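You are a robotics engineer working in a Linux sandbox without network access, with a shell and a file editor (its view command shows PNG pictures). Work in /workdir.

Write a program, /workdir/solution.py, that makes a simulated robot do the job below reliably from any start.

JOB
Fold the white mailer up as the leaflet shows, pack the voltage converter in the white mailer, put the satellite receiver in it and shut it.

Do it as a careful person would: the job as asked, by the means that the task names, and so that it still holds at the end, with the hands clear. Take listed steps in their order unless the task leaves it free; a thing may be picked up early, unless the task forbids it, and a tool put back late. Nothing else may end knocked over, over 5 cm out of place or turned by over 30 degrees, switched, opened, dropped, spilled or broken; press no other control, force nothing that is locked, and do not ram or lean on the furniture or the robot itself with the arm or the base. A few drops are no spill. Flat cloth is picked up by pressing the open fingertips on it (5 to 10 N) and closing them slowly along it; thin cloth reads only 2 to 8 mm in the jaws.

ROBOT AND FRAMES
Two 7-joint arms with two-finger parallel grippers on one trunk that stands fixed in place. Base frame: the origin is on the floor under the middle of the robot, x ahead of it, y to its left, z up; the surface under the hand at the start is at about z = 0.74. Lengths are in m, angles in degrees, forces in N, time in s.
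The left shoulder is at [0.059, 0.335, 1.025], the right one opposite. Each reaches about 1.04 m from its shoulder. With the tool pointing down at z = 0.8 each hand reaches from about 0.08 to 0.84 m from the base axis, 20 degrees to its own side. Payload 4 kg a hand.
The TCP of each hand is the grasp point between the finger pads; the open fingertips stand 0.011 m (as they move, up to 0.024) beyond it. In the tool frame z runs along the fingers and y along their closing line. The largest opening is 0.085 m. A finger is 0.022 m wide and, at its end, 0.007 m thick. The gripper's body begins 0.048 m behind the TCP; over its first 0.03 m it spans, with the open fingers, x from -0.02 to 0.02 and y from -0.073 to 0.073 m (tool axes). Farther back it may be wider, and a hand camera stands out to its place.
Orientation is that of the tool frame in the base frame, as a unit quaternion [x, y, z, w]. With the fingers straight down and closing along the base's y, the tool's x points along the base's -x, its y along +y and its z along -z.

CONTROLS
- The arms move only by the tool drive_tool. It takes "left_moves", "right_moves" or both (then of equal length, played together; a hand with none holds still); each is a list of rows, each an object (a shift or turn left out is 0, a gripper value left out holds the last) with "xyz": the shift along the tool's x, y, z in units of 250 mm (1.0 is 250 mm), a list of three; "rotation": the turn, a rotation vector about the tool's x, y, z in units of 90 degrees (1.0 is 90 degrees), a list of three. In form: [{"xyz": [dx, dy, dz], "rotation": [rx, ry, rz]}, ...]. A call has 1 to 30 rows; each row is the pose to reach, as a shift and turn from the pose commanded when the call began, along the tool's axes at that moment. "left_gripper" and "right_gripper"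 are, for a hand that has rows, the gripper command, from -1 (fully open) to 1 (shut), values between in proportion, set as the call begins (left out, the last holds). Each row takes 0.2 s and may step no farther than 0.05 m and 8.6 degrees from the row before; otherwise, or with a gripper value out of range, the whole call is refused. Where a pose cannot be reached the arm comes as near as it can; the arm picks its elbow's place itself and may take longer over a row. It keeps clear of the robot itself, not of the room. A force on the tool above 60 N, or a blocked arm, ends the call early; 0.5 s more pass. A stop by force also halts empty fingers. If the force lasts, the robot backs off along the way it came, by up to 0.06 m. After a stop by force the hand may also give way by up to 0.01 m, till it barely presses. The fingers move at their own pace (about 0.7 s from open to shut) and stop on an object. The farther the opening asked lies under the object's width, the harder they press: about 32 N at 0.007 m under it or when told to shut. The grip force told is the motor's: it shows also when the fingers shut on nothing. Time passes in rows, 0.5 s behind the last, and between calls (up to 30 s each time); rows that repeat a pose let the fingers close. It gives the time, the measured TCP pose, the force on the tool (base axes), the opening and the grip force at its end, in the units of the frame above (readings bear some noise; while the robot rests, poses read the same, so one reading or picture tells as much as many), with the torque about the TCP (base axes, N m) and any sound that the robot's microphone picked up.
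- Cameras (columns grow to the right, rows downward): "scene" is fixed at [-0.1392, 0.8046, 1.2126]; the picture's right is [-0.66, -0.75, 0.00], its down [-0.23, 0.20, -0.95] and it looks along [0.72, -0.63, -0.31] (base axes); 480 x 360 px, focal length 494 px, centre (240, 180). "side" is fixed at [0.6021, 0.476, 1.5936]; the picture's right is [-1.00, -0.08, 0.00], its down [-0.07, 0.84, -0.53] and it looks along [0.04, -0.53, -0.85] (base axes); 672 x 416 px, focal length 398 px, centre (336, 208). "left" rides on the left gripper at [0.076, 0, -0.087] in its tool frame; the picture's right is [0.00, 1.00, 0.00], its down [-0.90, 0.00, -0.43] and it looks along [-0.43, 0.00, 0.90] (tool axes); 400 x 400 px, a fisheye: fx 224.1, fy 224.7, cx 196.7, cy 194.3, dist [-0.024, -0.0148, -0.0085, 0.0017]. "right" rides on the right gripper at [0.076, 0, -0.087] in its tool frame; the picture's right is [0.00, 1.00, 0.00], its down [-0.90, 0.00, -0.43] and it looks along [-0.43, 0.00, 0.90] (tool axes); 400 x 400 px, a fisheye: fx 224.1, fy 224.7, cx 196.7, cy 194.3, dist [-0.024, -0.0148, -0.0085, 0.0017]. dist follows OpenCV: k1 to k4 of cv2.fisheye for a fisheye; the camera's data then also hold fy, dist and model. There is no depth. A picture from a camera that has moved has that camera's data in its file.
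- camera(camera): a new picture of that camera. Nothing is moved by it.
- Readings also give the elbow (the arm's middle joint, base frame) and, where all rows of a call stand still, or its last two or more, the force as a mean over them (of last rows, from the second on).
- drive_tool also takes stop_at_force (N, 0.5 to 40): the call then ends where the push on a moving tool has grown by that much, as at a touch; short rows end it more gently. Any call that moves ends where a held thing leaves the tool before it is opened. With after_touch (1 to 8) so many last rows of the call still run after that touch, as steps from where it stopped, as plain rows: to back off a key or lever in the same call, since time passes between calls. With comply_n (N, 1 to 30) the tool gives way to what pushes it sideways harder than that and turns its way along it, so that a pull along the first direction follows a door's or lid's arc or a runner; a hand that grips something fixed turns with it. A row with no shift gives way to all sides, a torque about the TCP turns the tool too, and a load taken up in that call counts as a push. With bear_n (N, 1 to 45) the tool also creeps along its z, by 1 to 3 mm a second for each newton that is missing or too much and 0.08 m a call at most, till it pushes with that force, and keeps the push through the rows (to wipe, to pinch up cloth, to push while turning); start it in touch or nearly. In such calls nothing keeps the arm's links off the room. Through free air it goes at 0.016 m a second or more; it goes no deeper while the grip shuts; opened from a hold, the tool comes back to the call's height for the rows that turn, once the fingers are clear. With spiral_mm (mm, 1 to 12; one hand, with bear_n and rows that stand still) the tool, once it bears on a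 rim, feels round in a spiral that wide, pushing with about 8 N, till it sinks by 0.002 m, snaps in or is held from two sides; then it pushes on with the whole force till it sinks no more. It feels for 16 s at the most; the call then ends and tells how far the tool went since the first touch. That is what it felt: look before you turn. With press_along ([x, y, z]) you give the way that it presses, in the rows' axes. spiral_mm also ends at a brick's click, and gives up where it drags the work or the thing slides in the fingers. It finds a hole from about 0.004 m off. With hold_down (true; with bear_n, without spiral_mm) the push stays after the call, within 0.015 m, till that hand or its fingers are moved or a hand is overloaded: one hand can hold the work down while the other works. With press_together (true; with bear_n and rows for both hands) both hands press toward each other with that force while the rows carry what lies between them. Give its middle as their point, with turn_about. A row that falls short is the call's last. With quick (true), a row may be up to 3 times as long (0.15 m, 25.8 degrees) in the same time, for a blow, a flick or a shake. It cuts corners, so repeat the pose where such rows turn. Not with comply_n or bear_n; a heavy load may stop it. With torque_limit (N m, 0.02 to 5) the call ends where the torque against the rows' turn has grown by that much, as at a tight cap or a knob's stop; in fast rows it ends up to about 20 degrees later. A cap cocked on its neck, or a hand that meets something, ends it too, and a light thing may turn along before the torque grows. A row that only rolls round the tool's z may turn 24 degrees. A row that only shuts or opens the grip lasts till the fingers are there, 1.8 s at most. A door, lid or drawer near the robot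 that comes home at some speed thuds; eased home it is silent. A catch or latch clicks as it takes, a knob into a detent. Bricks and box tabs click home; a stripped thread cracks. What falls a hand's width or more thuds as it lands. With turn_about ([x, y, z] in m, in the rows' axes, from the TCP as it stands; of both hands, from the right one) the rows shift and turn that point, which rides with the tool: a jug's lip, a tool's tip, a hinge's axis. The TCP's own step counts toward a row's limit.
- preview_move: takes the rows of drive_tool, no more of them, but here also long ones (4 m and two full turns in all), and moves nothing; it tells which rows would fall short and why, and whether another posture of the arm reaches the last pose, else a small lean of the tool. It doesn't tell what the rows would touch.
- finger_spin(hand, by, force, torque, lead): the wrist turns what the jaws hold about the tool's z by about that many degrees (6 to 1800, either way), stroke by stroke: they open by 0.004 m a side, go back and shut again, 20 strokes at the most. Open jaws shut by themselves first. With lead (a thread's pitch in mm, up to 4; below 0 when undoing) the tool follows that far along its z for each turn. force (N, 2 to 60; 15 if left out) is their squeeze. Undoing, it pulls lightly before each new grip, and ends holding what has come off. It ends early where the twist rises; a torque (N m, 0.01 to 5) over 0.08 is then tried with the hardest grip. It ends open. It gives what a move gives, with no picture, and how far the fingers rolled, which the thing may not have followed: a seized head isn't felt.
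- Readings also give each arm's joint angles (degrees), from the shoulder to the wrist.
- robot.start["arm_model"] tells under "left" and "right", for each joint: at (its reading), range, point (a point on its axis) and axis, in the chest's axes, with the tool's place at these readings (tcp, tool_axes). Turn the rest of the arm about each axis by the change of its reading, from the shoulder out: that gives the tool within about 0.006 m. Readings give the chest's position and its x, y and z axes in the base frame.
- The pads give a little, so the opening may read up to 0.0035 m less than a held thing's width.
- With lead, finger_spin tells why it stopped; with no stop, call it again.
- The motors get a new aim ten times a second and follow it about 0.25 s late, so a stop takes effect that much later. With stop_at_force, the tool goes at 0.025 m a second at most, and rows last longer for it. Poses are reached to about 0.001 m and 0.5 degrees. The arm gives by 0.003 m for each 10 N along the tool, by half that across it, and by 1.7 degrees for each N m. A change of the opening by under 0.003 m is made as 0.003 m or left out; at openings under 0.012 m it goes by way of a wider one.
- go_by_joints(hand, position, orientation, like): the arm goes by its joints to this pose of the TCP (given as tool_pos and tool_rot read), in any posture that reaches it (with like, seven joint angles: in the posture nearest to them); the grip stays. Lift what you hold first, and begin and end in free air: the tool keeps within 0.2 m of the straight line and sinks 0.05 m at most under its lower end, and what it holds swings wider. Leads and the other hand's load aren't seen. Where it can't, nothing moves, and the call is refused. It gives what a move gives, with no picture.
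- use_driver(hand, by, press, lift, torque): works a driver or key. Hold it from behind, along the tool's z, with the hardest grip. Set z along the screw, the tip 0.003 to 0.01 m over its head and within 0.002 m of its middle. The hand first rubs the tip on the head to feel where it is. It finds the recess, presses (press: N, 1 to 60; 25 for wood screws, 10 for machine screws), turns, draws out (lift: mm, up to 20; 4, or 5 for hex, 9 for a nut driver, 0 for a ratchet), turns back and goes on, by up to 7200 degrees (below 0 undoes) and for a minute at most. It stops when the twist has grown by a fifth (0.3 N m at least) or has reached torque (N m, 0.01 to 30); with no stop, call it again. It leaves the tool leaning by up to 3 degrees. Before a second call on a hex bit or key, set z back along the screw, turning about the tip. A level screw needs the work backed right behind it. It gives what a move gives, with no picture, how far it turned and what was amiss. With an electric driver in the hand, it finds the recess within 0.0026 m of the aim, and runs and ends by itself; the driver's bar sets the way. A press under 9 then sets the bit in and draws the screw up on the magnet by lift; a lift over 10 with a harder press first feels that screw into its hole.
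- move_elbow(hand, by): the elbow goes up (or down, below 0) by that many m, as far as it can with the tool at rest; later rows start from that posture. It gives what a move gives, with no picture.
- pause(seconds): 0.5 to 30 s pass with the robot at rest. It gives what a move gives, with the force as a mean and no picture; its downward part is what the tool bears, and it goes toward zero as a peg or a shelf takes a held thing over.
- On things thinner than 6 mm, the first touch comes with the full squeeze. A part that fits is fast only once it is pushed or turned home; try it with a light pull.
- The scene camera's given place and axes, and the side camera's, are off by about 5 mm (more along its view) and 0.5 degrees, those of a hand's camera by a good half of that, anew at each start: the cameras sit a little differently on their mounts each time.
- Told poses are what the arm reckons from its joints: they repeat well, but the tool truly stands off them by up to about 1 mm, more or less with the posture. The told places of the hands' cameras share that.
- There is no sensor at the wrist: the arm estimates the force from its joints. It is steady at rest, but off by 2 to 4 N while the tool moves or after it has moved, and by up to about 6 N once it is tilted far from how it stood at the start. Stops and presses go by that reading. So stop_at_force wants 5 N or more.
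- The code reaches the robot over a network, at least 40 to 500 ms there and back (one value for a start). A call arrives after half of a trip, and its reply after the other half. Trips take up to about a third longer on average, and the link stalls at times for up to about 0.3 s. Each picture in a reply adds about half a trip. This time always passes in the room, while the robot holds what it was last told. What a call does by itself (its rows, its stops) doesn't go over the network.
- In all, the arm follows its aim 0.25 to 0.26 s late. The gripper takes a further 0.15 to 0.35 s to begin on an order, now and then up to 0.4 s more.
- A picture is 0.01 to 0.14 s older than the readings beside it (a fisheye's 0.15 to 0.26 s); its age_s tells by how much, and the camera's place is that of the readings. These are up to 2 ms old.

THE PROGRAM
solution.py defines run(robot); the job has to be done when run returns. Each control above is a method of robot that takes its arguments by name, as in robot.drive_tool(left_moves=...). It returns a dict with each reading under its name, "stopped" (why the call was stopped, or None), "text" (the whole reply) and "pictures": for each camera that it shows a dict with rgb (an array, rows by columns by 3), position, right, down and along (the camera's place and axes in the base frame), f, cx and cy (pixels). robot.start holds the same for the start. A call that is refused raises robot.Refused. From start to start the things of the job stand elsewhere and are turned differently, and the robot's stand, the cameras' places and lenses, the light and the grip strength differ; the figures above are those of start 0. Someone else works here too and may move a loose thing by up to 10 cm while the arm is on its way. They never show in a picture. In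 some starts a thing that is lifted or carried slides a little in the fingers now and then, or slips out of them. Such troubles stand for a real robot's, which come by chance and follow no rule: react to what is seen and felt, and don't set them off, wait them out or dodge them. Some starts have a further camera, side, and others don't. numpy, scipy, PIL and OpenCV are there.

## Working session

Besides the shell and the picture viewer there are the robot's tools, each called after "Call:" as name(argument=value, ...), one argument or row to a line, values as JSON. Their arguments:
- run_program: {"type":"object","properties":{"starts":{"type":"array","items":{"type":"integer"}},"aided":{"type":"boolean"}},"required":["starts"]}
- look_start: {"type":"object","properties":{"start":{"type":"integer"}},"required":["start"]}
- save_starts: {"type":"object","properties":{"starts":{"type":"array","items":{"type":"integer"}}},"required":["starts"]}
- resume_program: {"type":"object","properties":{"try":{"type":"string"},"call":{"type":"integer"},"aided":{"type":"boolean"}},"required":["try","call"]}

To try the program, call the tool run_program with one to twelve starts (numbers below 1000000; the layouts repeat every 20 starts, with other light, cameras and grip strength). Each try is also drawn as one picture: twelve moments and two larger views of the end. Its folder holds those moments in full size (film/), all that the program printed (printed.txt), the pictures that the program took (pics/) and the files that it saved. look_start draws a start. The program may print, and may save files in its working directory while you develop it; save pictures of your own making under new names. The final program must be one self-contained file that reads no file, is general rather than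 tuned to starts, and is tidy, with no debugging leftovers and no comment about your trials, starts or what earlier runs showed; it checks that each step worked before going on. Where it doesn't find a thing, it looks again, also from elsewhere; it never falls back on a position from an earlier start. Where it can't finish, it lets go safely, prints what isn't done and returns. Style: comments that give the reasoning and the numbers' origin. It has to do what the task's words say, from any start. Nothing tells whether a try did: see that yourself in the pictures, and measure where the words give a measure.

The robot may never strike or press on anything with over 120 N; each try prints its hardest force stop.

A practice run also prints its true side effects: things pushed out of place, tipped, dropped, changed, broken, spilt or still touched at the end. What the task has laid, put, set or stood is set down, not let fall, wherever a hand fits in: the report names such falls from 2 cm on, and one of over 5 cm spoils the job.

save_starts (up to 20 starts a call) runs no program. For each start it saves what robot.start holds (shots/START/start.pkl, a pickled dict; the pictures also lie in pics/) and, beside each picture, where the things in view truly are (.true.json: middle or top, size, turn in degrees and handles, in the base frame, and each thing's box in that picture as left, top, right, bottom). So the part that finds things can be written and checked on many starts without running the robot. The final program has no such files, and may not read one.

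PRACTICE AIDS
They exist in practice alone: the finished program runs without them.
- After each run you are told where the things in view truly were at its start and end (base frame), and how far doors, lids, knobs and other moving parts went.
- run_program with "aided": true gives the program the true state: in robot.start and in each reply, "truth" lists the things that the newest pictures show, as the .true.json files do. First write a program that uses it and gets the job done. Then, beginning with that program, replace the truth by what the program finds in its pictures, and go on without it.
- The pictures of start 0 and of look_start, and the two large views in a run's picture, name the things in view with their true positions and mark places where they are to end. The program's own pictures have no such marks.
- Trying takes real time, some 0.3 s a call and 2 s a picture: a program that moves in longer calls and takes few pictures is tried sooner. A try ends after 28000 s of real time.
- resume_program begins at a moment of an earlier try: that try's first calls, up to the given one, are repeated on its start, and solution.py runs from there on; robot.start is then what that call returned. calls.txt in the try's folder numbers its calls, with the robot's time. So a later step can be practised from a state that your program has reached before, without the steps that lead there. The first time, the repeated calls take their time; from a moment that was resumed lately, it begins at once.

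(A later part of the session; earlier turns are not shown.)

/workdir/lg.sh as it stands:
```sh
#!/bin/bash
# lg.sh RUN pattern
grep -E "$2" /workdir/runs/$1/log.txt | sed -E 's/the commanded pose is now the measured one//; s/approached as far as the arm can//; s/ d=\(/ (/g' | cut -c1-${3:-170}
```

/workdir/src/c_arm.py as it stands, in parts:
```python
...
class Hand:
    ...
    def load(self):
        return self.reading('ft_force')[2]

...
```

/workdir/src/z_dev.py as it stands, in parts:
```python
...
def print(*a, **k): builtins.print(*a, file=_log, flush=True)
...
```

```bash
cd /workdir; cat src/f_pack.py src/g_job.py src/z_dev.py
```

```text
def elbow_in(hand, pose):
    """Joint angles like those that reach this pose with the elbow leaning inward."""
    (x, y, _), R = pose
    heading = np.degrees(np.arctan2(y + 0.335, x - 0.12))
    return [heading + 20, 35, 30, 100, -12, 45, 190 - hand.bearing(R) - heading]


def facing(thing):
    return Place(thing.x, thing.y, wrap(thing.yaw + 185, 180) - 185)


def find_device(hand, name):
    for x, y in ((0.52, -0.24), (0.66, -0.24), (0.42, -0.24), (0.58, -0.33)):
        spot = Place(x, y, -90)
        pose = hand.at(0, 0, 280, roll=30, place=spot)
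        hand.go_like(pose, elbow_in(hand, pose))
        thing = spot_devices(hand.rig.view(hand), spot, 330, 26).get(name)
        if thing:
            return facing(thing)
    raise Upset(f'the {name} is not to be seen')


def pick(hand, name, thing):
    """Takes a device across its width, with the fingertips 5 mm above its underside."""
    width = DEVICES[name][1]

    def over(v, z):
        return hand.in_reach(hand.at(0, v, z, fwd=10, tip=fingertip(width), place=thing))

    for _ in range(3):
        hand.go_like(over(30, 120), elbow_in(hand, over(30, 120)))
        guess, thing = thing, spot_devices(hand.rig.view(hand), thing, 170, 26).get(name)
        if not thing:
            raise Upset(f'the {name} is no longer where it was')
        thing = facing(thing)
        if thing.near(guess, 25, 20):
            break
    note(None, 'device ' + dev_err(name, thing))
    hand.plan([over(0, 60), over(0, 36)], 30)
    hand.feel(over(0, -4))
    ground = min(hand.where(fingertip(hand.width, finger))[2] for finger in (-1, 1)) - 2
    note(hand, f'felt {ground:.1f}', fingertip(hand.width))
    if ground > 18:
        raise Upset(f'a finger came down on the {name}')
    hand.plan([over(0, max(ground, 0) + 6)], 5).go()
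    hand.grip(0).wait(1).go()
    note(hand, 'gripped')
    if abs(hand.width - width) > 3:
        raise Upset(f'the fingers missed the {name}')
    hand.carrying = True
    hand.plan([over(0, 52)], 20).go()


def carry(hand, name):
    """Brings a device beside the box, low over the table and well clear of the lid's wing."""
    tip = fingertip(DEVICES[name][1])
    v = np.clip(hand.where()[1], -15, 120)
    hand.fly(*[hand.at(*key, 55, fwd=10, tip=tip) for key in ((255, v), (255, -15), (200, -15))]).go()


def lay_in(hand, name, u):
    rig, width, tilt = hand.rig, DEVICES[name][1], -u / 3
    tip = fingertip(width)

    def at(part, v, z):
        p, R = hand.at(u * part, v, z, fwd=10, tip=tip)
        R = rig.box.axes @ rot(Y, tilt) @ rig.box.axes.T @ R
        return rig.box.base([u * part, v, z]) - R @ tip / 1000, R

    hand.plan([hand.at(180, -12, 97, fwd=10, tip=tip), hand.at(100, -12, 97, fwd=10, tip=tip), at(0.6, -8, 97)])
    hand.plan([at(0.7, -2, 60), at(1, 3, 38)], 20)
    hand.feel(at(1, 3, 9 + width / 2 * sind(abs(tilt))))
    note(hand, 'set ' + dev_err(name, rig.box), tip)
    if abs(hand.width - width) > 3:
        raise Upset(f'the {name} slipped out')
    hand.carrying = False
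    hand.grip(width + 5).wait(2).go()
    hand.plan([at(0.95, 3, 38), at(0.7, -2, 60), at(0.6, -8, 110), hand.at(120, -30, 160, fwd=10, tip=tip)], 30).go()


def pattern(views, box, u):
    """How much the brightness varies along u at this spot in the box. A device's label and rim give
    0.05 and more, the bare floor under 0.02; the shadows of the lid and walls run along u."""
    contrasts = []
    for view in views[:2]:
        light = np.log(view.colours(box.base(grid(30, 1)[:, 8:-8] + [u, 3, 21])).sum(-1) + 10)
        detail = cv2.GaussianBlur(light, (0, 0), 1) - cv2.GaussianBlur(light, (0, 0), 4, sigmaY=1)
        contrasts.append(detail[8:-8, 8:-8].std())
    note(None, f'contrast {np.round(contrasts, 3)}')
    return max(contrasts)


POSTURES = {'left': [-10, 10, -30, 110, 15, 45, 135], 'right': [20, 10, -25, 100, 30, 50, 100]}
BAND, BLANK, FRONT, UPRIGHT = (245, -60, 60), (150, -60, 295), (150, -140, 0), (150, -75, 200)


def overview(hand, place=None):
    return hand.at(170, 50, 290, fwd=28, roll=20, place=place)


def rear_view(hand):
    return hand.at(130, 90, 230, out=25, roll=90)


def look(rig):
    """Finds the mailer anew with both cameras, adding views from elsewhere while few of its edges show."""
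    for _ in range(3):
        rig.views = []
        for vantage in (home, rear_view, overview):
            for hand in rig.hands:
                hand.fly(vantage(hand))
            rig.play()
            rig.views += [rig.view(hand) for hand in rig.hands]
            box, support = find_place(rig.views, rig.box, rig.angles)
            note(None, f'look {support:.0f} {_err(box)} before')
            if support > 130:
                break
        if support < 70:
            break
        steady, rig.box = box.near(rig.box, 15, 6), box
        if steady:
            for hand in rig.hands:
                hand.fly(home(hand))
            rig.play()
            return
    raise Upset('the mailer is not to be seen')


def glance(rig, hand):
    """Makes sure, with the free hand's camera, that the mailer did not move before it was held."""
    box, support = fit_place([rig.view(hand)], rig.box, rig.angles)
    note(None, f'glance {support:.0f} {_err(box)} before')
    if support > 40 and box.near(rig.box, 10, 5):
        if not box.near(rig.box, 4, 2.5):
            rig.box = box
    elif support > 40 or rig.tries == 0:
        raise Upset('the mailer has moved')


def judge(rig, *options):
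    """Notes which of these settings of the hinges the last look shows, and gives its number."""
    best = likeliest(rig.views, rig.box, rig.angles, options)
    rig.angles.update(best)
    note(None, f'judge {best} {np.sort(DBG[-1])[-1] - np.sort(DBG[-1])[-2]:.0f}')
    return options.index(best)


def bring(rig, *room):
    """Slides the mailer, while its side walls lie flat, to where there is this room around it."""
    goal = rig.ground.spot(*room)
    for _ in range(4):
        if rig.box.near(goal, 14, 3):
            return
        drag(rig, rig.box.toward(goal, 1.1))
        look(rig)
        note(None, f'goal {goal.x:.3f} {goal.y:.3f}')
    if not rig.box.near(goal, 40, 8):
        raise Upset('the mailer does not slide along')


def station(rig, y):
    return Place(rig.ground.spot(UPRIGHT).x, y, -90)


def shift(rig, hand, y):
    """Slides the box by a finished side wall, unless it is near enough to this station."""
    if rig.box.near(station(rig, y), 20, 4):
        return False
    take_wall(hand, station(rig, y), 0)
    leave_wall(hand, 0)
    look(rig)
    return True


def find_mailer(rig):
    spot = SQUARE.shifted(*[(0, 0), (0, 110), (-80, 40), (80, 40)][rig.tries % 4])
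    for hand in rig.hands:
        hand.go_like(overview(hand, spot), POSTURES[hand.name])
    views = [rig.view(hand) for hand in rig.hands]
    box, support = fit_place(views, rough_place(views, spot, {}, 250, range(-180, 180, 6)), {})
    note(None, f'survey {support:.0f} {_err(box)}')
    if support < 120:
        raise Upset('the mailer is not to be seen')
    rig.box, rig.ground = box, Ground(views, box)


def calibrate(rig):
    bring(rig, BAND, BLANK, FRONT)
    views = []
    for key in ((130, -10, 200, 0, 0, 170), (150, 60, 170, 0, 0, 90), (150, -20, 200, 0, 10, 10)):
        for hand in rig.hands:
            hand.fly(hand.at(*key))
        rig.play()
        views += [rig.view(hand) for hand in rig.hands]
    box, mounts, spread = fit_mounts(views, find_place(views[-2:], rig.box, {})[0], rig.mounts)
    note(None, f'calibrated {spread:.2f} {_err(box)}')
    if spread > 0.9:
        raise Upset('the pictures of the mailer do not agree')
    rig.box, rig.mounts = box, mounts


def stands(rig, wall, least):
    judge(rig, *[{wall: angle} for angle in range(0, 91, 3)])
    return rig.angles[wall] >= least


def fold_front(rig):
    bring(rig, BAND, BLANK, FRONT)
    hold_flat(rig.left, 25, 30, 35)
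    glance(rig, rig.right)
    front_wall(rig)
    let_go(rig.left)


def fold_back(rig, top, hold):
    bring(rig, BAND, BLANK)
    hold_flat(rig.left, *hold)
    glance(rig, rig.right)
    back_wall(rig, top)
    let_go(rig.left)


def fold_ears(rig, hand):
    holder = rig.other(hand)
    bring(rig, BAND, UPRIGHT)
    hold_flat(holder, *((20, 0, 35) if holder is rig.left else (40, 0, 10)))
    glance(rig, hand)
    for wall in ('back', 'front'):
        if not rig.angles.get(f'{hand.name} {wall} ear'):
            ear(hand, wall)
    let_go(holder, 110)


def are_folded(rig, *names):
    return all([judge(rig, {name: 0}, {name: 90}) for name in names])


def side_states(hand):
    """A side wall flat, sprung back from being raised, and rolled over the ears."""
    states = [{f'{hand.name} {part}': angle for part, angle in zip(('outer', 'top', 'inner'), angles)}
              for angles in ((0, 0, 0), (46, 22, 5), (90, 90, 90))]
    states[2].update(front=90, back=90)
    return states


def fold_side(rig, hand):
    holder, (_, raised, rolled) = rig.other(hand), side_states(hand)
    outer = rig.angles.get(hand.name + ' outer', 0)
    if outer < 90:
        rig.clicks = 0
    if hand is rig.left:
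        take_wall(holder, station(rig, 0.03), 8, 0, 30, 10)
    elif outer == 0:
        bring(rig, BAND, UPRIGHT)
        hold_flat(holder, 40, 0, 10)
    glance(rig, hand)
    if outer == 0:
        rig.angles.update(raised)
        raise_side(hand)
    if hand is rig.right:
        if outer == 0:
            let_go(holder, 110)
            look(rig)
        hold_ears(holder)
        hand.fly(hand.at(190, 0, 170, 5, 8)).go()
    rig.angles.update(rolled)
    if outer < 90:
        roll_side(hand)
    else:
        hand.grip(35).fly(hand.at(80, -20, 125, fwd=8)).go()
        hand.plan([hand.at(80, 0, 75, fwd=8), hand.at(80, 0, 26, fwd=8)], 15).go()
    squeeze_side(hand)
    latch_side(hand)
    if hand is rig.right:
        let_go(holder, 110)
    else:
        leave_wall(holder, 8)


def is_latched(rig, hand):
    return judge(rig, *side_states(hand)) == 2 and rig.clicks >= 2


def pack(rig, name):
    hand = rig.right
    if rig.tries == 0:
        rig.slot = min((-37, 36), key=lambda u: pattern(rig.views, rig.box, u) - 0.02 * (u < 0))

    def go_beside():
        hand.grip(DEVICES[name][1] + 22).fly(hand.at(230, -20, 240, roll=30)).go()

    go_beside()
    thing = find_device(hand, name)
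    if shift(rig, rig.left, np.clip(thing.y + 0.235, 0.03, 0.16)):
        go_beside()
    pick(hand, name, thing)
    carry(hand, name)
    note(hand, 'carried ' + dev_err(name, Place(*hand.pose[0][:2], -90)))
    box, support = find_place([rig.view(rig.left)], rig.box, rig.angles)
    note(None, f'left look {support:.0f} {_err(box)} before')
    if support > 60 and not box.near(rig.box, 4, 2.5):
        rig.box = box
    rig.left.fly(aside(rig.left)).go()
    lay_in(hand, name, rig.slot)
    hand.go_like(home(hand), [20, 30, -20, 85, 15, 65, 130])


def is_packed(rig, name):
    seen = [spot_devices(view, rig.box, 100, 21).get(name) for view in rig.views]
    inside = any((np.abs(rig.box.local(thing.origin)) < [70, 35, 1]).all() for thing in seen if thing)
    return inside or pattern(rig.views, rig.box, rig.slot) > 0.032


def fold_wing(rig, hand):
    holder = rig.other(hand)
    take_wall(holder, station(rig, 0.03 if hand is rig.left else 0.14), 6)
    hand.fly(home(hand)).go()
    glance(rig, hand)
    wing(hand)
    hand.fly(aside(hand))
    leave_wall(holder, 6)


def fold_flap(rig):
    take_wall(rig.left, station(rig, 0.14), 6)
    glance(rig, rig.right)
    tuck_flap(rig)
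    rig.right.fly(aside(rig.right))
    leave_wall(rig.left, 6)


def shut(rig):
    if rig.angles.get('lid', 0) < 10:
        shift(rig, rig.left, 0.02)
    shut_lid(rig)


def is_shut(rig):
    ajar = [dict(lid=lid, flap=flap) for lid in range(0, 73, 8) for flap in (-40, 0, 30, 56, 90, 120)]
    return judge(rig, dict(lid=91, flap=88), *ajar) == 0


def back_off(rig):
    """Sets down or lets go of what is held and takes the hands straight up, a holding one last."""
    rig.quick = False
    for hand in rig.hands:
        hand.queue = []
    for hand in sorted(rig.hands, key=lambda hand: hand.load):
        carrying, hand.carrying = hand.carrying, False
        if carrying and hand.width > 40:
            p, R = hand.aim
            hand.feel((p - Z * hand.where(fingertip(hand.width))[2] / 1000, R))
        if hand.width > 2 and hand.reading('grasp_force') > 5:
            hand.grip(min(hand.width + 10, 85)).wait(3).go()
        height = hand.where()[2]
        if height < 220:
            p, R = hand.lift(15, 8).last
            hand.plan([hand.in_reach((p + Z * (225 - height) / 1000, R))], 30).go()


def achieve(rig, work, done):
    """Does a step and looks at the result, up to four times."""
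    trouble = 'it does not look right'
    for rig.tries in range(4):
        try:
            work()
            if not done:
                return
        except Upset as upset:
            trouble = upset
            note(None, f'UPSET {upset}'[:150])
            back_off(rig)
        if rig.ground:
            look(rig)
        if done and done():
            return
        note(None, 'RETRY')
    raise Upset(trouble)


def steps(rig):
    left, right = rig.hands
    yield 'find the mailer', lambda: find_mailer(rig), None
    yield 'measure it', lambda: calibrate(rig), None
    yield 'fold up the front wall', lambda: fold_front(rig), lambda: stands(rig, 'front', 54)
    yield 'raise the back wall', lambda: fold_back(rig, 100, (20, -25, 35)), lambda: stands(rig, 'back', 24)
    yield 'crease it', lambda: fold_back(rig, 146, (190, -10, 20)), lambda: stands(rig, 'back', 54)
    for hand in (right, left):
        yield (f'fold in the {hand.name} ears', lambda hand=hand: fold_ears(rig, hand),
               lambda hand=hand: are_folded(rig, f'{hand.name} back ear', f'{hand.name} front ear'))
    for hand in (right, left):
        yield f'lock the {hand.name} side wall', lambda hand=hand: fold_side(rig, hand), lambda hand=hand: is_latched(rig, hand)
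    for name in DEVICES:
        yield f'pack the {name}', lambda name=name: pack(rig, name), lambda name=name: is_packed(rig, name)
    for hand in (left, right):
        yield (f'fold in the {hand.name} wing', lambda hand=hand: fold_wing(rig, hand),
               lambda hand=hand: are_folded(rig, hand.name + ' wing'))
    yield 'fold the tuck flap', lambda: fold_flap(rig), lambda: judge(rig, dict(flap=0), dict(flap=25), dict(flap=56)) == 2
    yield 'shut the lid', lambda: shut(rig), lambda: is_shut(rig)


def run(robot):
    rig = Rig(robot)
    to_do = list(steps(rig))
    try:
        while to_do:
            note(None, '== ' + to_do[0][0])
            achieve(rig, *to_do[0][1:])
            del to_do[0]
        print('The mailer is folded, packed and shut.')
    except Upset as upset:
        print(f'Stopped: {upset}. Not done: ' + ', '.join(what for what, *_ in to_do) + '.')


# ---------------------------------------------------------------- development only
import builtins, pickle, os, time, traceback
_log = open('log.txt', 'w')
def print(*a, **k): builtins.print(*a, file=_log, flush=True)
DEV = {'truth': {}, 'n': 0, 'views': 0, 'el': 0}
def _see(reply):
    for t in reply.get('truth') or []: DEV['truth'][t['name']] = dict(t, n=DEV['n'])
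_REF = {'front wall': (0, -54), 'back wall': (0, 54), 'right outer wall': (93.4, 0), 'left outer wall': (-93.4, 0)}
_FLAT = {'front wall': (0, -84.3), 'back wall': (0, 84.5), 'lid': (0, 167), 'tuck flap': (0, 246.7)}
for _n, _s in (('right', 1), ('left', -1)):
    _FLAT.update({_n + ' outer wall': (_s * 123.8, 0), _n + ' wall top': (_s * 157.6, 0), _n + ' inner wall': (_s * 191, 0)})
def truebox():
    a = []; b = []; y0 = None
    for t in DEV['truth'].values():
        if t['n'] != DEV['n']: continue
        n = t['name'][13:]
        if t['name'] == 'white mailer': a.append((0, 0)); b.append(t['centre'][:2]); y0 = t['yaw']
        if n in _REF: a.append(_REF[n]); b.append(t['pivot'][:2])
        if n in _FLAT and abs(t['centre'][2] - 0.7415) < 0.0015: a.append(_FLAT[n]); b.append(t['centre'][:2])
    if not a or (len(a) < 3 and y0 is None): return None
    a = np.array(a) / 1000; b = np.array(b); A = a - a.mean(0); B = b - b.mean(0)
    y = np.degrees(np.arctan2((A[:, 0] * B[:, 1] - A[:, 1] * B[:, 0]).sum(), (A * B).sum())) if len(a) > 2 else y0
    return Place(*(b.mean(0) - rot(Z, y)[:2, :2] @ a.mean(0)), y)
def _err(B):
    T = truebox()
    return '' if T is None else f"d=({B.local(T.origin)[0]:.1f},{B.local(T.origin)[1]:.1f},{wrap(T.yaw - B.yaw):.1f})"
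_shown = {}
def _angles():
    out = []
    for t in DEV['truth'].values():
        if 'now' in t and abs(t['now'] - _shown.get(t['name'], 0)) > 2.5:
            _shown[t['name']] = t['now']; out.append(''.join(w[0] for w in t['name'].split()[2:]).upper() + f"={t['now']:.0f}")
    m = DEV['truth'].get('white mailer')
    if m and m['tilt']: out.append(f"tilt{m['tilt']}")
    return ' '.join(out)
def note(hand, text, tip=SHUT):
    rig = DEV['rig']; s = f"[{DEV['n']}/{DEV['views'] - 1}] {rig.reply['time_s']:.0f}s {text}"
    if hand:
        f = rig.box.axes.T @ hand.reading('ft_force') * [hand.side, 1, 1]
        s += f" {hand.name[0].upper()}({','.join(f'{x:.1f}' for x in hand.where(tip))}) F({','.join(f'{x:.0f}' for x in f)}) w{hand.width:.1f} o{rig.other(hand).load:.0f}"
    print(s, _err(rig.box), _angles())
_call, _view, _run, _init, _true = Rig.call, Rig.view, run, Rig.__init__, Rig.true_up
def call(self, control, **k):
    before = {n: np.array(t['centre']) for n, t in DEV['truth'].items() if n in ('white mailer', *DEVICES)}
    was = {t['name']: t['now'] for t in DEV['truth'].values() if 'now' in t}, [h.width for h in self.hands]
    _call(self, control, **k); DEV['n'] += 1; _see(self.reply); r = self.reply
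    for n, c in before.items():
        t = DEV['truth'][n]; d = np.linalg.norm(np.array(t['centre']) - c)
        if t['n'] != DEV['n'] or d < 0.012: continue
        if n == 'white mailer' and min(np.linalg.norm(self.box.origin[:2] - t['centre'][:2]), np.linalg.norm(sum(h.pose[0][:2] for h in self.hands) / 2 - t['centre'][:2])) < 0.02: continue
        if n != 'white mailer' and (min(np.linalg.norm(h.pose[0] - t['centre']) for h in self.hands) < 0.03 or np.linalg.norm(self.box.origin[:2] - t['centre'][:2]) < 0.06): continue
        print(f"  MOVED [{DEV['n']}] {n} {c} -> {t['centre']} {t['yaw']} hands {r['left_tool_pos']} {r['right_tool_pos']}")
    if r['stopped']: print(f"  STOP [{DEV['n']}]", r['stopped'][:160], r['left_ft_force'], r['right_ft_force'])
    for l in r['text'].split('\n'):
        if 'out of reach' in l or 'short by' in l or l.startswith('heard'): print(f"  > [{DEV['n']}]", l[:200], *([r['left_joint angles'], r['right_joint angles']] if 'heard' not in l else []))
    if r['right_elbow'][1] < min(-0.37, DEV['el'] - 0.005) and DEV['n'] > 2: DEV['el'] = r['right_elbow'][1]; print(f"  ELBOW [{DEV['n']}]", r['right_elbow'])
    if control != 'drive_tool' and VERBOSE: print(f"  {control} [{DEV['n']}] {r['time_s']}", np.round(r['left_joint angles']).tolist(), np.round(r['right_joint angles']).tolist(), r['right_elbow'])
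    pickle.dump(dict(box=(self.box.x, self.box.y, self.box.yaw), angles=self.angles, mounts=[self.mounts[h] for h in self.hands], aims=[h.aim for h in self.hands], q=[r['left_joint angles'], r['right_joint angles']], F=[r['left_ft_force'], r['right_ft_force']], n=DEV['n'], control=control, args=k, was=was, widths=[h.width for h in self.hands]), DEV['trace']); DEV['trace'].flush()
def view(self, hand):
    class Spy:
        def camera(_, **k):
            r = robot.camera(**k); DEV['n'] += 1; _see(r); return r
    robot, self.robot = self.robot, Spy()
    try: v = _view(self, hand)
    finally: self.robot = robot
    T = truebox()
    pickle.dump(dict(picture=v.picture, mount=self.mounts[hand], hand=hand.name, box=(self.box.x, self.box.y, self.box.yaw), angles=dict(self.angles), true=T and (T.x, T.y, T.yaw), truth=DEV['truth'], n=DEV['n']), open(f"view{DEV['views']:02d}.pkl", 'wb'))
    DEV['views'] += 1
    return v
def true_up(self, hands):
    for h in hands:
        e = np.linalg.norm(h.pose[0] - h.aim[0]) * 1000, np.degrees(np.linalg.norm(turn_between(h.pose[1], h.aim[1])))
        if e[0] > 2 or e[1] > 0.85: print(f"  OFF [{DEV['n']}] {h.name} {e[0]:.1f} mm {e[1]:.1f} deg")
    _true(self, hands)
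def init(self, robot):
    _init(self, robot); DEV['rig'] = self; DEV['trace'] = open('trace.pkl', 'wb'); _see(robot.start)
Rig.call, Rig.view, Rig.__init__, Rig.true_up = call, view, init, true_up
def dev_err(name, P):
    t = DEV['truth'][name]; q = P.local(np.array(t['centre']))
    return f"e=({q[0]:.0f},{q[1]:.0f},{q[2]:.0f},{wrap(t['yaw'] - 90 - P.yaw, 180):.0f})"
def run(robot):
    try: _run(robot)
    except Exception: print(traceback.format_exc()[-700:])
    note(None, 'END')
USE_TRUTH = True
VERBOSE = False
```

```bash
cd /workdir; ls runs | tail -25; ./lg.sh 071_start48 '' 190 | sed -n '/lock the right/,$p' | head -90
```

```text
069_start51
069_start52
069_start54
069_start55
069_start56
070_start40
070_start41
070_start43
070_start45
070_start49
070_start51
070_start52
070_start54
070_start55
070_start56
071_start40
071_start41
071_start44
071_start45
071_start46
071_start47
071_start48
071_start49
071_start50
071_start56
[116/30] 221s == lock the right side wall (0.1,0.3,0.5) 
[121/31] 226s glance 60 (-0.5,0.2,0.2) before (-0.0,0.4,0.5) 
[123/31] 232s hook lag=5.1 aimed=-5.5 R(218.6,0.3,-0.8) F(8,1,2) w61.5 o43 (-0.0,0.3,0.5) 
[124/31] 238s hooktop lag=1.6 R(200.0,0.0,46.9) F(5,2,2) w60.9 o43 (-0.0,0.5,0.5) RIW=16 RWT=28
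[126/31] 247s side over R(53.0,0.3,85.4) F(-0,1,3) w60.1 o43 (0.1,0.6,0.4) RWT=44 RBE=99 ROW=94 RFE=99
[130/33] 254s look 141 (0.1,1.8,1.1) before (0.2,0.4,0.6) RIW=4 RWT=20 RBE=85 ROW=46 RFE=87
[133/33] 259s ears touch L(90.4,3.7,61.8) F(2,-2,8) w87.1 o1 (-0.2,1.7,1.0) FW=61 BW=56
[134/33] 260s ears L(90.1,1.1,59.3) F(-0,-0,4) w61.1 o1 (-0.2,1.7,1.0) FW=71 BW=69
[135/33] 261s ears L(90.2,0.9,57.0) F(1,-1,4) w39.7 o1 (-0.2,1.7,1.0) FW=78 BW=76
[136/33] 262s ears L(88.4,6.6,48.1) F(2,-3,9) w19.1 o1 (-0.2,1.9,0.9) LFE=90 FW=92 BW=86
[139/33] 273s rolled R(47.1,0.6,35.8) F(1,1,2) w50.0 o9 (0.0,1.9,1.0) LBE=88 RIW=27 RWT=98 RBE=89 ROW=89
[144/33] 280s squeeze R(96.0,0.4,23.0) F(-4,2,0) w20.8 o10 (0.9,1.8,0.8) RIW=77 RWT=88
[146/33] 282s squeeze R(95.9,0.2,22.1) F(2,1,1) w19.5 o9 (0.9,1.8,0.8) RIW=82 RWT=84
[148/33] 285s squeeze R(96.1,0.2,22.7) F(-1,1,1) w18.5 o9 (0.9,2.1,0.9) RIW=87 RWT=81
[150/33] 288s squeeze R(95.6,0.1,21.9) F(-0,2,1) w16.4 o9 (0.9,2.1,0.9) RIW=94 RWT=76
[152/33] 291s squeeze R(95.7,0.4,22.1) F(-1,0,1) w14.5 o9 (0.6,2.0,0.9) RIW=100 RWT=73
[152/33] 291s UPSET the inner wall does not come up to the outer one (0.6,2.0,0.9) 
[158/35] 300s look 156 (0.7,0.3,0.7) before (0.7,1.9,1.0) LFE=87 LBE=85 FW=68 BW=66 RIW=59 RWT=52 RBE=85 ROW=50
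[159/35] 302s judge {'right outer': 90, 'right top': 90, 'right inner': 90, 'front': 90, 'back': 90} 1191 (0.7,0.3,0.7) 
[159/35] 302s RETRY (0.7,0.3,0.7) 
[160/36] 302s glance 72 (2.7,-0.2,0.8) before (0.7,0.3,0.7) 
[162/36] 305s ears touch L(90.2,4.1,61.9) F(0,0,7) w86.3 o0 (0.7,0.3,0.4) 
[163/36] 306s ears L(89.9,0.7,60.4) F(-1,0,5) w58.8 o0 (0.7,0.3,0.4) FW=78 BW=75
[164/36] 308s ears L(90.3,1.0,56.5) F(1,-1,2) w40.3 o0 (0.7,0.3,0.4) FW=85 BW=82
[165/36] 310s ears L(88.0,6.9,48.0) F(-0,-2,9) w20.8 o0 (0.7,0.3,0.4) LFE=90 LBE=88 FW=92 BW=91 L=-2
[172/36] 321s squeeze R(116.6,2.6,29.0) F(1,4,5) w54.4 o7 (-16.0,1.1,-0.3) LFE=103 LBE=106 RWT=66 ROW=37
  MOVED [173] white mailer [0.483 0.101 0.741] -> [0.483, 0.133, 0.741] -91.0 hands [0.4835, 0.173, 0.8071] [0.4788, 0.0191, 0.7807]
[174/36] 325s squeeze R(83.4,1.6,24.7) F(1,-1,11) w26.9 o-0 (-55.2,3.9,-1.3) LFE=87 LBE=85 FW=68 BW=66 RIW=75 ROW=-0 RFE=76
  MOVED [176] white mailer [0.487 0.143 0.742] -> [0.485, 0.159, 0.742] -90.0 hands [0.4835, 0.173, 0.8071] [0.4787, 0.0017, 0.7855]
[176/36] 328s squeeze R(84.4,0.7,21.4) F(0,-0,1) w2.7 o-0 (-74.7,2.6,0.0) RIW=42 RWT=40 ROW=8
[176/36] 328s UPSET the side wall is not between the fingers (-74.7,2.6,0.0) 
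[182/38] 336s look 95 (-54.1,1.6,-1.1) before (-66.5,1.9,1.0) RIW=47 RWT=43 ROW=14
[185/40] 339s look 197 (-54.2,0.6,-0.2) before (-66.6,1.9,0.8) 
[186/40] 342s judge {'right outer': 90, 'right top': 90, 'right inner': 90, 'front': 90, 'back': 90} 9227 (-54.2,0.5,-0.1) 
[186/40] 342s RETRY (-54.2,0.5,-0.1) 
[187/41] 342s glance 56 (-40.4,-3.9,0.7) before (-54.2,0.5,-0.1) 
[187/41] 342s UPSET the mailer has moved (-54.2,0.5,-0.1) 
[189/43] 342s look 88 (-40.6,-1.4,0.6) before (-54.2,0.5,-0.1) 
[192/45] 345s look 100 (-39.6,-0.9,0.1) before (-54.2,0.6,-0.2) 
[195/47] 348s look 112 (-39.5,-0.9,-0.0) before (-54.3,0.5,-0.3) 
[196/47] 350s judge {'right outer': 90, 'right top': 90, 'right inner': 90, 'front': 90, 'back': 90} 8615 (-39.4,-0.9,0.2) 
[196/47] 350s RETRY (-39.4,-0.9,0.2) 
[197/48] 350s glance 60 (-46.3,-4.0,0.6) before (-39.4,-0.9,0.2) 
[199/48] 354s ears touch L(90.4,2.7,56.9) F(-0,-2,0) w85.3 o0 (-46.5,-3.9,0.4) 
[200/48] 356s ears L(90.4,0.2,57.1) F(-0,-1,-2) w60.5 o0 (-46.5,-4.0,0.3) 
[201/48] 357s ears L(90.3,0.4,55.4) F(-0,-1,-2) w40.3 o0 (-46.5,-4.0,0.3) 
[202/48] 358s ears L(88.7,4.8,43.0) F(1,-1,-2) w20.4 o0 (-46.5,-3.9,0.4) 
[209/48] 370s squeeze R(89.7,-0.4,21.1) F(-1,1,1) w2.7 o-1 (-70.0,-2.9,-0.0) BW=62 ROW=3
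[209/48] 370s UPSET the side wall is not between the fingers (-70.0,-2.9,-0.0) 
[215/50] 379s look 100 (-55.9,1.4,-1.9) before (-60.7,-2.9,0.5) ROW=14
[218/52] 382s look 184 (-56.5,1.0,-1.0) before (-60.8,-3.0,0.7) 
[219/52] 385s judge {'right outer': 90, 'right top': 90, 'right inner': 90, 'front': 90, 'back': 90} 8959 (-56.4,1.1,-1.2) 
[219/52] 385s RETRY (-56.4,1.1,-1.2) 
Stopped: the side wall is not between the fingers. Not done: lock the right side wall, lock the left side wall, pack the voltage converter, pack the satellite receiver, fold in the left wing
[219/52] 385s END (-56.4,1.1,-1.2) 
```

```bash
cd /workdir; for r in runs/07[01]_start*; do echo "$r: $(grep -E 'squeeze' $r/log.txt | sed -E 's/.* ([LR])\(.* w([0-9.]+).*/\1\2/' | tr '\n' ' ')"; done; echo; for r in runs/07[01]_start*; do echo "$r: $(grep -E 'side over' $r/log.txt | sed -E 's/.* o-?[0-9]+ //' | tr '\n' '|')"; done
```

```text
runs/070_start40: R9.2 L9.2 
runs/070_start41: R16.3 R9.2 L20.1 L16.0 L9.2 
runs/070_start43: R9.2 L21.2 L18.0 L9.2 
runs/070_start45: R54.8 R63.3 R77.0 R74.7 R74.7 R4.4 R8.5 R3.0 
runs/070_start49: R9.2 L9.6 
runs/070_start51: R17.7 R9.3 L9.3 
runs/070_start52: R9.2 L9.2 
runs/070_start54: R9.3 L9.3 
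runs/070_start55: R9.6 L9.2 
runs/070_start56: R9.2 L9.2 
runs/071_start40: 
runs/071_start41: R19.0 R16.7 R9.2 L20.1 L14.3 L9.5 
runs/071_start44: R18.4 R9.2 L9.2 
runs/071_start45: R9.6 L9.2 
runs/071_start46: R18.5 R9.2 L19.1 L9.7 
runs/071_start47: R9.2 L9.2 
runs/071_start48: R20.8 R19.5 R18.5 R16.4 R14.5 R54.4 R26.9 R2.7 R2.7 
runs/071_start49: R9.2 L9.2 
runs/071_start50: R9.2 L9.2 
runs/071_start56: R9.2 L9.2 

runs/070_start40: d=(-1.1,0.6,-0.3) ROW=84 RWT=50 RIW=21 RBE=88|d=(0.4,2.0,-0.5) LWT=60 LIW=20|
runs/070_start41: d=(0.3,-0.2,0.0) RWT=45 RFE=100 ROW=94 RBE=100|d=(1.8,4.0,0.1) LWT=58|
runs/070_start43: d=(0.3,0.9,-0.2) RBE=100 RWT=41 ROW=95 RFE=101|d=(1.7,3.0,0.0) LOW=90 LWT=51|
runs/070_start45: d=(0.3,0.8,0.0) RBE=110 ROW=102 RWT=31 RFE=112 RIW=10|
runs/070_start49: d=(-0.1,0.1,-0.2) RFE=113 ROW=103 RIW=13 RBE=111|d=(2.7,0.3,-0.3) LOW=90 LWT=45|
runs/070_start51: d=(-0.7,0.5,-0.3) RWT=39 RBE=103 ROW=96 RFE=103|d=(1.8,1.0,0.1) LWT=60|
runs/070_start52: d=(-0.2,0.4,-0.3) RBE=108 ROW=101 RIW=12 RWT=30 RFE=110|d=(1.3,4.0,0.0) LOW=90 LWT=47 LFE=90|
runs/070_start54: d=(0.1,-0.0,-0.2) RBE=112 RWT=28 ROW=103 RIW=11 RFE=115|d=(-0.0,-2.0,0.0) LWT=50 LOW=90|
runs/070_start55: d=(0.1,0.6,0.1) RBE=108 ROW=100 RWT=31 RFE=110 RIW=12|d=(2.7,-0.7,-0.3) LOW=90 LWT=51 LIW=12 LFE=90|
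runs/070_start56: d=(-1.0,0.4,-0.1) RFE=111 ROW=101 RWT=31 RBE=110 RIW=10|d=(-0.5,5.0,-0.1) LOW=90 LWT=51|
runs/071_start40: 
runs/071_start41: d=(0.6,0.2,-0.0) RWT=41 RFE=102 ROW=96 RBE=102|d=(1.3,-0.0,0.0) LOW=90 LWT=50|
runs/071_start44: d=(0.8,0.9,-0.3) RBE=111 RWT=29 ROW=102 RFE=113|d=(1.3,-1.0,0.0) LOW=90 LWT=52 LIW=12|
runs/071_start45: d=(0.5,0.7,0.3) RBE=110 ROW=102 RFE=111 RIW=13|d=(-0.0,4.0,0.0) LOW=90 LWT=53|
runs/071_start46: d=(-0.6,0.7,0.2) RBE=108 ROW=100 RIW=13 RWT=32 RFE=109|d=(1.7,-1.0,0.0) LOW=90 LWT=49|
runs/071_start47: d=(-0.5,0.4,-0.1) RIW=12 ROW=102 RFE=111 RBE=110|d=(-1.1,-0.3,0.3) LOW=90 LWT=51|
runs/071_start48: d=(0.1,0.6,0.4) RWT=44 RBE=99 ROW=94 RFE=99|
runs/071_start49: d=(-0.6,-0.3,-0.3) RFE=115 ROW=103 RIW=12 RBE=111|d=(1.0,0.7,0.3) LOW=90 LWT=50|
runs/071_start50: d=(-0.5,0.1,0.2) RBE=111 ROW=102 RIW=9 RWT=30 RFE=112|d=(-0.1,2.2,0.3) LOW=90 LWT=50|
runs/071_start56: d=(-1.0,0.7,0.1) RFE=111 ROW=101 RWT=28 RBE=110 RIW=12|d=(-1.0,2.0,0.0) LOW=90 LWT=50|
```

```bash
cd /workdir; ./lg.sh 071_start46 '' 200 | sed -n '/pack the voltage/,$p' | head -50; grep -l MOVED runs/0[67]*/log.txt | xargs grep -E 'MOVED.*(converter|receiver)' | cut -c1-220
```

```text
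[189/36] 429s == pack the voltage converter (-1.1,-1.5,-0.0) 
[189/36] 429s contrast [0.006 0.005] (-1.1,-1.5,-0.0) 
[189/36] 429s contrast [0.006 0.005] (-1.1,-1.5,-0.0) 
[194/38] 436s device e=(1,-1,21,1) (-1.2,-1.2,0.2) 
  MOVED [195] voltage converter [ 0.53  -0.38   0.761] -> [0.537, -0.351, 0.761] -12.0 hands [0.5125, 0.1292, 1.0091] [0.5276, -0.3783, 0.796]
  STOP [196] stopped in row 5 (right hand): the force on the tool changed by as much as was asked; the commanded pose now lies on the row's line, as far along as the tool go [-0.6, -1.7, 1.3] [1.9, 0.
[196/38] 440s felt 28.1 R(406.9,70.6,30.5) F(0,2,2) w75.2 o1 (-1.2,-1.2,0.2) 
[196/38] 440s UPSET a finger came down on the voltage converter (-1.2,-1.2,0.2) 
  OFF [198] right 4.6 mm 1.1 deg
[201/40] 446s look 395 (-0.6,-1.8,0.2) before (-1.1,-1.5,-0.0) 
[202/40] 449s contrast [0.006 0.005] (-0.6,-1.8,0.2) 
[202/40] 449s RETRY (-0.6,-1.8,0.2) 
[207/42] 456s device e=(1,-1,21,1) (-0.6,-1.4,0.4) 
  STOP [209] stopped in row 5 (right hand): the force on the tool changed by as much as was asked; the commanded pose now lies on the row's line, as far along as the tool go [0.2, -0.4, -0.4] [0.7, 0.
[209/42] 460s felt 28.5 R(378.6,78.4,30.7) F(0,1,3) w75.2 o-0 (-0.6,-1.4,0.4) 
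[209/42] 460s UPSET a finger came down on the voltage converter (-0.6,-1.4,0.4) 
  OFF [211] right 2.3 mm 0.3 deg
[214/44] 467s look 383 (-0.9,-2.0,0.2) before (-0.6,-1.8,0.2) 
[215/44] 469s contrast [0.006 0.004] (-0.9,-2.0,0.2) 
[215/44] 469s RETRY (-0.9,-2.0,0.2) 
[220/46] 476s device e=(1,-1,21,1) (-1.0,-1.7,0.4) 
  STOP [222] stopped in row 5 (right hand): the force on the tool changed by as much as was asked; the commanded pose now lies on the row's line, as far along as the tool go [-1.1, -0.5, -0.1] [0.8, 0
[222/46] 480s felt 28.9 R(378.2,78.1,30.9) F(-0,1,3) w75.2 o-0 (-1.0,-1.7,0.4) 
[222/46] 480s UPSET a finger came down on the voltage converter (-1.0,-1.7,0.4) 
[226/48] 486s look 383 (-1.0,-1.9,0.2) before (-0.9,-2.0,0.2) 
[227/48] 489s contrast [0.006 0.005] (-1.0,-1.9,0.2) 
[227/48] 489s RETRY (-1.0,-1.9,0.2) 
[232/50] 496s device e=(1,-1,21,1) (-1.0,-1.6,0.4) 
  STOP [234] stopped in row 5 (right hand): the force on the tool changed by as much as was asked; the commanded pose now lies on the row's line, as far along as the tool go [-1.3, -0.2, 1.2] [1.5, 0.
[234/50] 500s felt 28.4 R(378.4,78.7,30.7) F(-0,2,4) w74.8 o1 (-1.0,-1.6,0.4) 
[234/50] 500s UPSET a finger came down on the voltage converter (-1.0,-1.6,0.4) 
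  OFF [236] right 2.2 mm 0.4 deg
[239/52] 508s look 387 (-1.1,-1.9,0.1) before (-1.0,-1.9,0.2) 
[240/52] 510s contrast [0.007 0.005] (-1.1,-1.9,0.1) 
[240/52] 510s RETRY (-1.1,-1.9,0.1) 
Stopped: a finger came down on the voltage converter. Not done: pack the voltage converter, pack the satellite receiver, fold in the left wing, fold in the right wing, fold the tuck flap, shut the lid
[240/52] 510s END (-1.1,-1.9,0.1) 
runs/063_start4/log.txt:  MOVED [175] satellite receiver [0.464 0.06  0.816] -> [0.464, 0.058, 0.752] 179.0 hands [0.4442, 0.2345, 0.9626] [0.4599, 0.0645, 0.8332]
runs/064_start26/log.txt:  MOVED [208] voltage converter [0.484 0.066 0.752] -> [0.467, 0.066, 0.752] -1.0 hands [0.5142, 0.1297, 1.0087] [0.4416, -0.0603, 0.8046]
runs/064_start26/log.txt:  MOVED [208] satellite receiver [ 0.483 -0.008  0.752] -> [0.465, -0.007, 0.752] -1.0 hands [0.5142, 0.1297, 1.0087] [0.4416, -0.0603, 0.8046]
runs/064_start26/log.txt:  MOVED [222] voltage converter [0.466 0.067 0.752] -> [0.466, 0.177, 0.752] -1.0 hands [0.4423, 0.2307, 0.804] [0.4955, -0.0711, 1.0095]
runs/064_start26/log.txt:  MOVED [222] satellite receiver [ 0.463 -0.006  0.752] -> [0.462, 0.104, 0.752] -1.0 hands [0.4423, 0.2307, 0.804] [0.4955, -0.0711, 1.0095]
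runs/064_start26/log.txt:  MOVED [235] voltage converter [0.466 0.177 0.753] -> [0.465, 0.107, 0.753] -1.0 hands [0.4419, 0.1604, 0.8037] [0.4356, -0.0889, 0.9637]
runs/064_start26/log.txt:  MOVED [235] satellite receiver [0.462 0.104 0.753] -> [0.462, 0.034, 0.753] -1.0 hands [0.4419, 0.1604, 0.8037] [0.4356, -0.0889, 0.9637]
runs/064_start27/log.txt:  MOVED [205] voltage converter [0.489 0.069 0.752] -> [0.468, 0.069, 0.752] -1.0 hands [0.5177, 0.1297, 1.0092] [0.4424, -0.06, 0.805]
runs/064_start27/log.txt:  MOVED [205] satellite receiver [ 0.485 -0.004  0.752] -> [0.464, -0.005, 0.752] 0.0 hands [0.5177, 0.1297, 1.0092] [0.4424, -0.06, 0.805]
runs/064_start27/log.txt:  MOVED [219] voltage converter [0.465 0.068 0.752] -> [0.468, 0.178, 0.752] -1.0 hands [0.4414, 0.2308, 0.8035] [0.4958, -0.0689, 1.0089]
runs/064_start27/log.txt:  MOVED [219] satellite receiver [ 0.462 -0.005  0.752] -> [0.462, 0.105, 0.752] -1.0 hands [0.4414, 0.2308, 0.8035] [0.4958, -0.0689, 1.0089]
runs/064_start27/log.txt:  MOVED [232] voltage converter [0.468 0.18  0.753] -> [0.467, 0.109, 0.753] -1.0 hands [0.4401, 0.1608, 0.8039] [0.4366, -0.0882, 0.9638]
runs/064_start27/log.txt:  MOVED [232] satellite receiver [0.461 0.107 0.753] -> [0.46, 0.035, 0.753] -1.0 hands [0.4401, 0.1608, 0.8039] [0.4366, -0.0882, 0.9638]
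runs/071_start46/log.txt:  MOVED [195] voltage converter [ 0.53  -0.38   0.761] -> [0.537, -0.351, 0.761] -12.0 hands [0.5125, 0.1292, 1.0091] [0.5276, -0.3783, 0.796]
```

```bash
cd /workdir; cat vt.py t26.py; cat runs/071_start46/calls.txt | sed -n '186,200p' | cut -c1-150
```

```text
import sys,pickle,glob,numpy as np,cv2
exec(''.join(open(f).read() for f in sorted(glob.glob('/workdir/src/[a-y]_*.py'))))
from tools_common import project
def note(h,t,*a): print(t,end=' ')
def lv(run,i):
    d=pickle.load(open(f'/workdir/runs/{run}/view{i:02d}.pkl','rb'))
    v=View(d['picture'],d['mount'],d['hand']); d['B']=Place(*d['box']); d['T']=d['true'] and Place(*d['true']); v.gauge(d['B']); return v,d
def pix(v,P):
    p=dict(v.picture); p.update(position=v.eye,right=v.axes[:,0],down=v.axes[:,1],along=v.axes[:,2]); return project(p,np.asarray(P))
def draw(v,place=None,angles=None,k=2,pts=None):
    im=cv2.resize(np.uint8(v.rgb),None,fx=k,fy=k,interpolation=cv2.INTER_CUBIC)
    if place:
        for n,(c,_) in folded(angles).items():
            for i in range(len(c)):
                q=(pix(v,place.base(np.linspace(c[i-1],c[i],12)))+0.5)*k-0.5
                cv2.polylines(im,[np.int32(q*16)],False,(255,0,0),1,cv2.LINE_AA,4)
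    if pts is not None:
        for q in (pix(v,pts)+0.5)*k-0.5: cv2.circle(im,tuple(np.int32(q)),2,(0,255,0),-1)
    return im
def sheet(ims,name,cols=3):
    while len(ims)%cols: ims.append(ims[0]*0)
    cv2.imwrite('/workdir/v/'+name,cv2.cvtColor(np.vstack([np.hstack(ims[i:i+cols]) for i in range(0,len(ims),cols)]),cv2.COLOR_RGB2BGR))
if __name__=='__main__':
    ims=[]
    for i in sys.argv[2:]:
        v,d=lv(sys.argv[1],int(i)); P=d['T'] or d['B']
        r=find_edges(v,P,folded(d['angles']),4)[0]
        ims.append(draw(v,P,d['angles'],1.5,v.eye+r@v.axes.T))
    sheet(ims,'a.png',min(3,len(ims)))
from vt import *
run=sys.argv[1]; ims=[]
for i in sys.argv[2:]:
    v,d=lv(run,int(i)); im=np.uint8(v.rgb).copy(); cv2.putText(im,i,(5,20),0,0.7,(255,255,0),2); ims.append(im)
sheet(ims,'a.png',4)
186 426.7 s drive_tool
187 427.0 s camera
188 427.5 s camera
189 429.1 s drive_tool
190 430.7 s drive_tool
191 432.6 s go_by_joints
192 432.9 s camera
193 436.2 s go_by_joints
194 436.5 s camera
195 438.3 s drive_tool
196 440.2 s drive_tool
197 442.9 s drive_tool
198 445.2 s drive_tool
199 446.2 s drive_tool
200 446.6 s camera
```

```bash
cd /workdir; python t26.py 071_start46 37 38 41 42; python - <<'E'
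import pickle
d=pickle.load(open('/workdir/runs/071_start46/view42.pkl','rb'))
for k,t in d['truth'].items():
    if 'mailer' not in k: print(k,{a:b for a,b in t.items() if a not in('name',)})
E
```

```text
voltage converter {'centre': [0.537, -0.351, 0.761], 'size': [0.074, 0.052, 0.018], 'yaw': -12.0, 'tilt': 0, 'foot_top_z': [0.752, 0.77], 'n': 207}
satellite receiver {'centre': [0.554, -0.289, 0.761], 'size': [0.07, 0.048, 0.018], 'yaw': -14.0, 'tilt': 0, 'foot_top_z': [0.752, 0.77], 'n': 207}
small work board {'centre': [0.542, -0.335, 0.746], 'size': [0.12, 0.19, 0.012], 'yaw': -14.0, 'tilt': 0, 'foot_top_z': [0.74, 0.752], 'n': 207}
green work shorts {'centre': [0.582, 0.481, 0.773], 'corners': [[0.477, 0.536, 0.741], [0.508, 0.388, 0.774], [0.731, 0.444, 0.742], [0.706, 0.562, 0.743]], 'top_z': 0.855, 'own_corners': [[0.572, 0.435, 0.741], [0.701, 0.444, 0.741], [0.7, 0.549, 0.745], [0.552, 0.574, 0.742]], 'lies_open': 0.18, 'neck': [0.658, 0.501, 0.741], 'n': 1}
```

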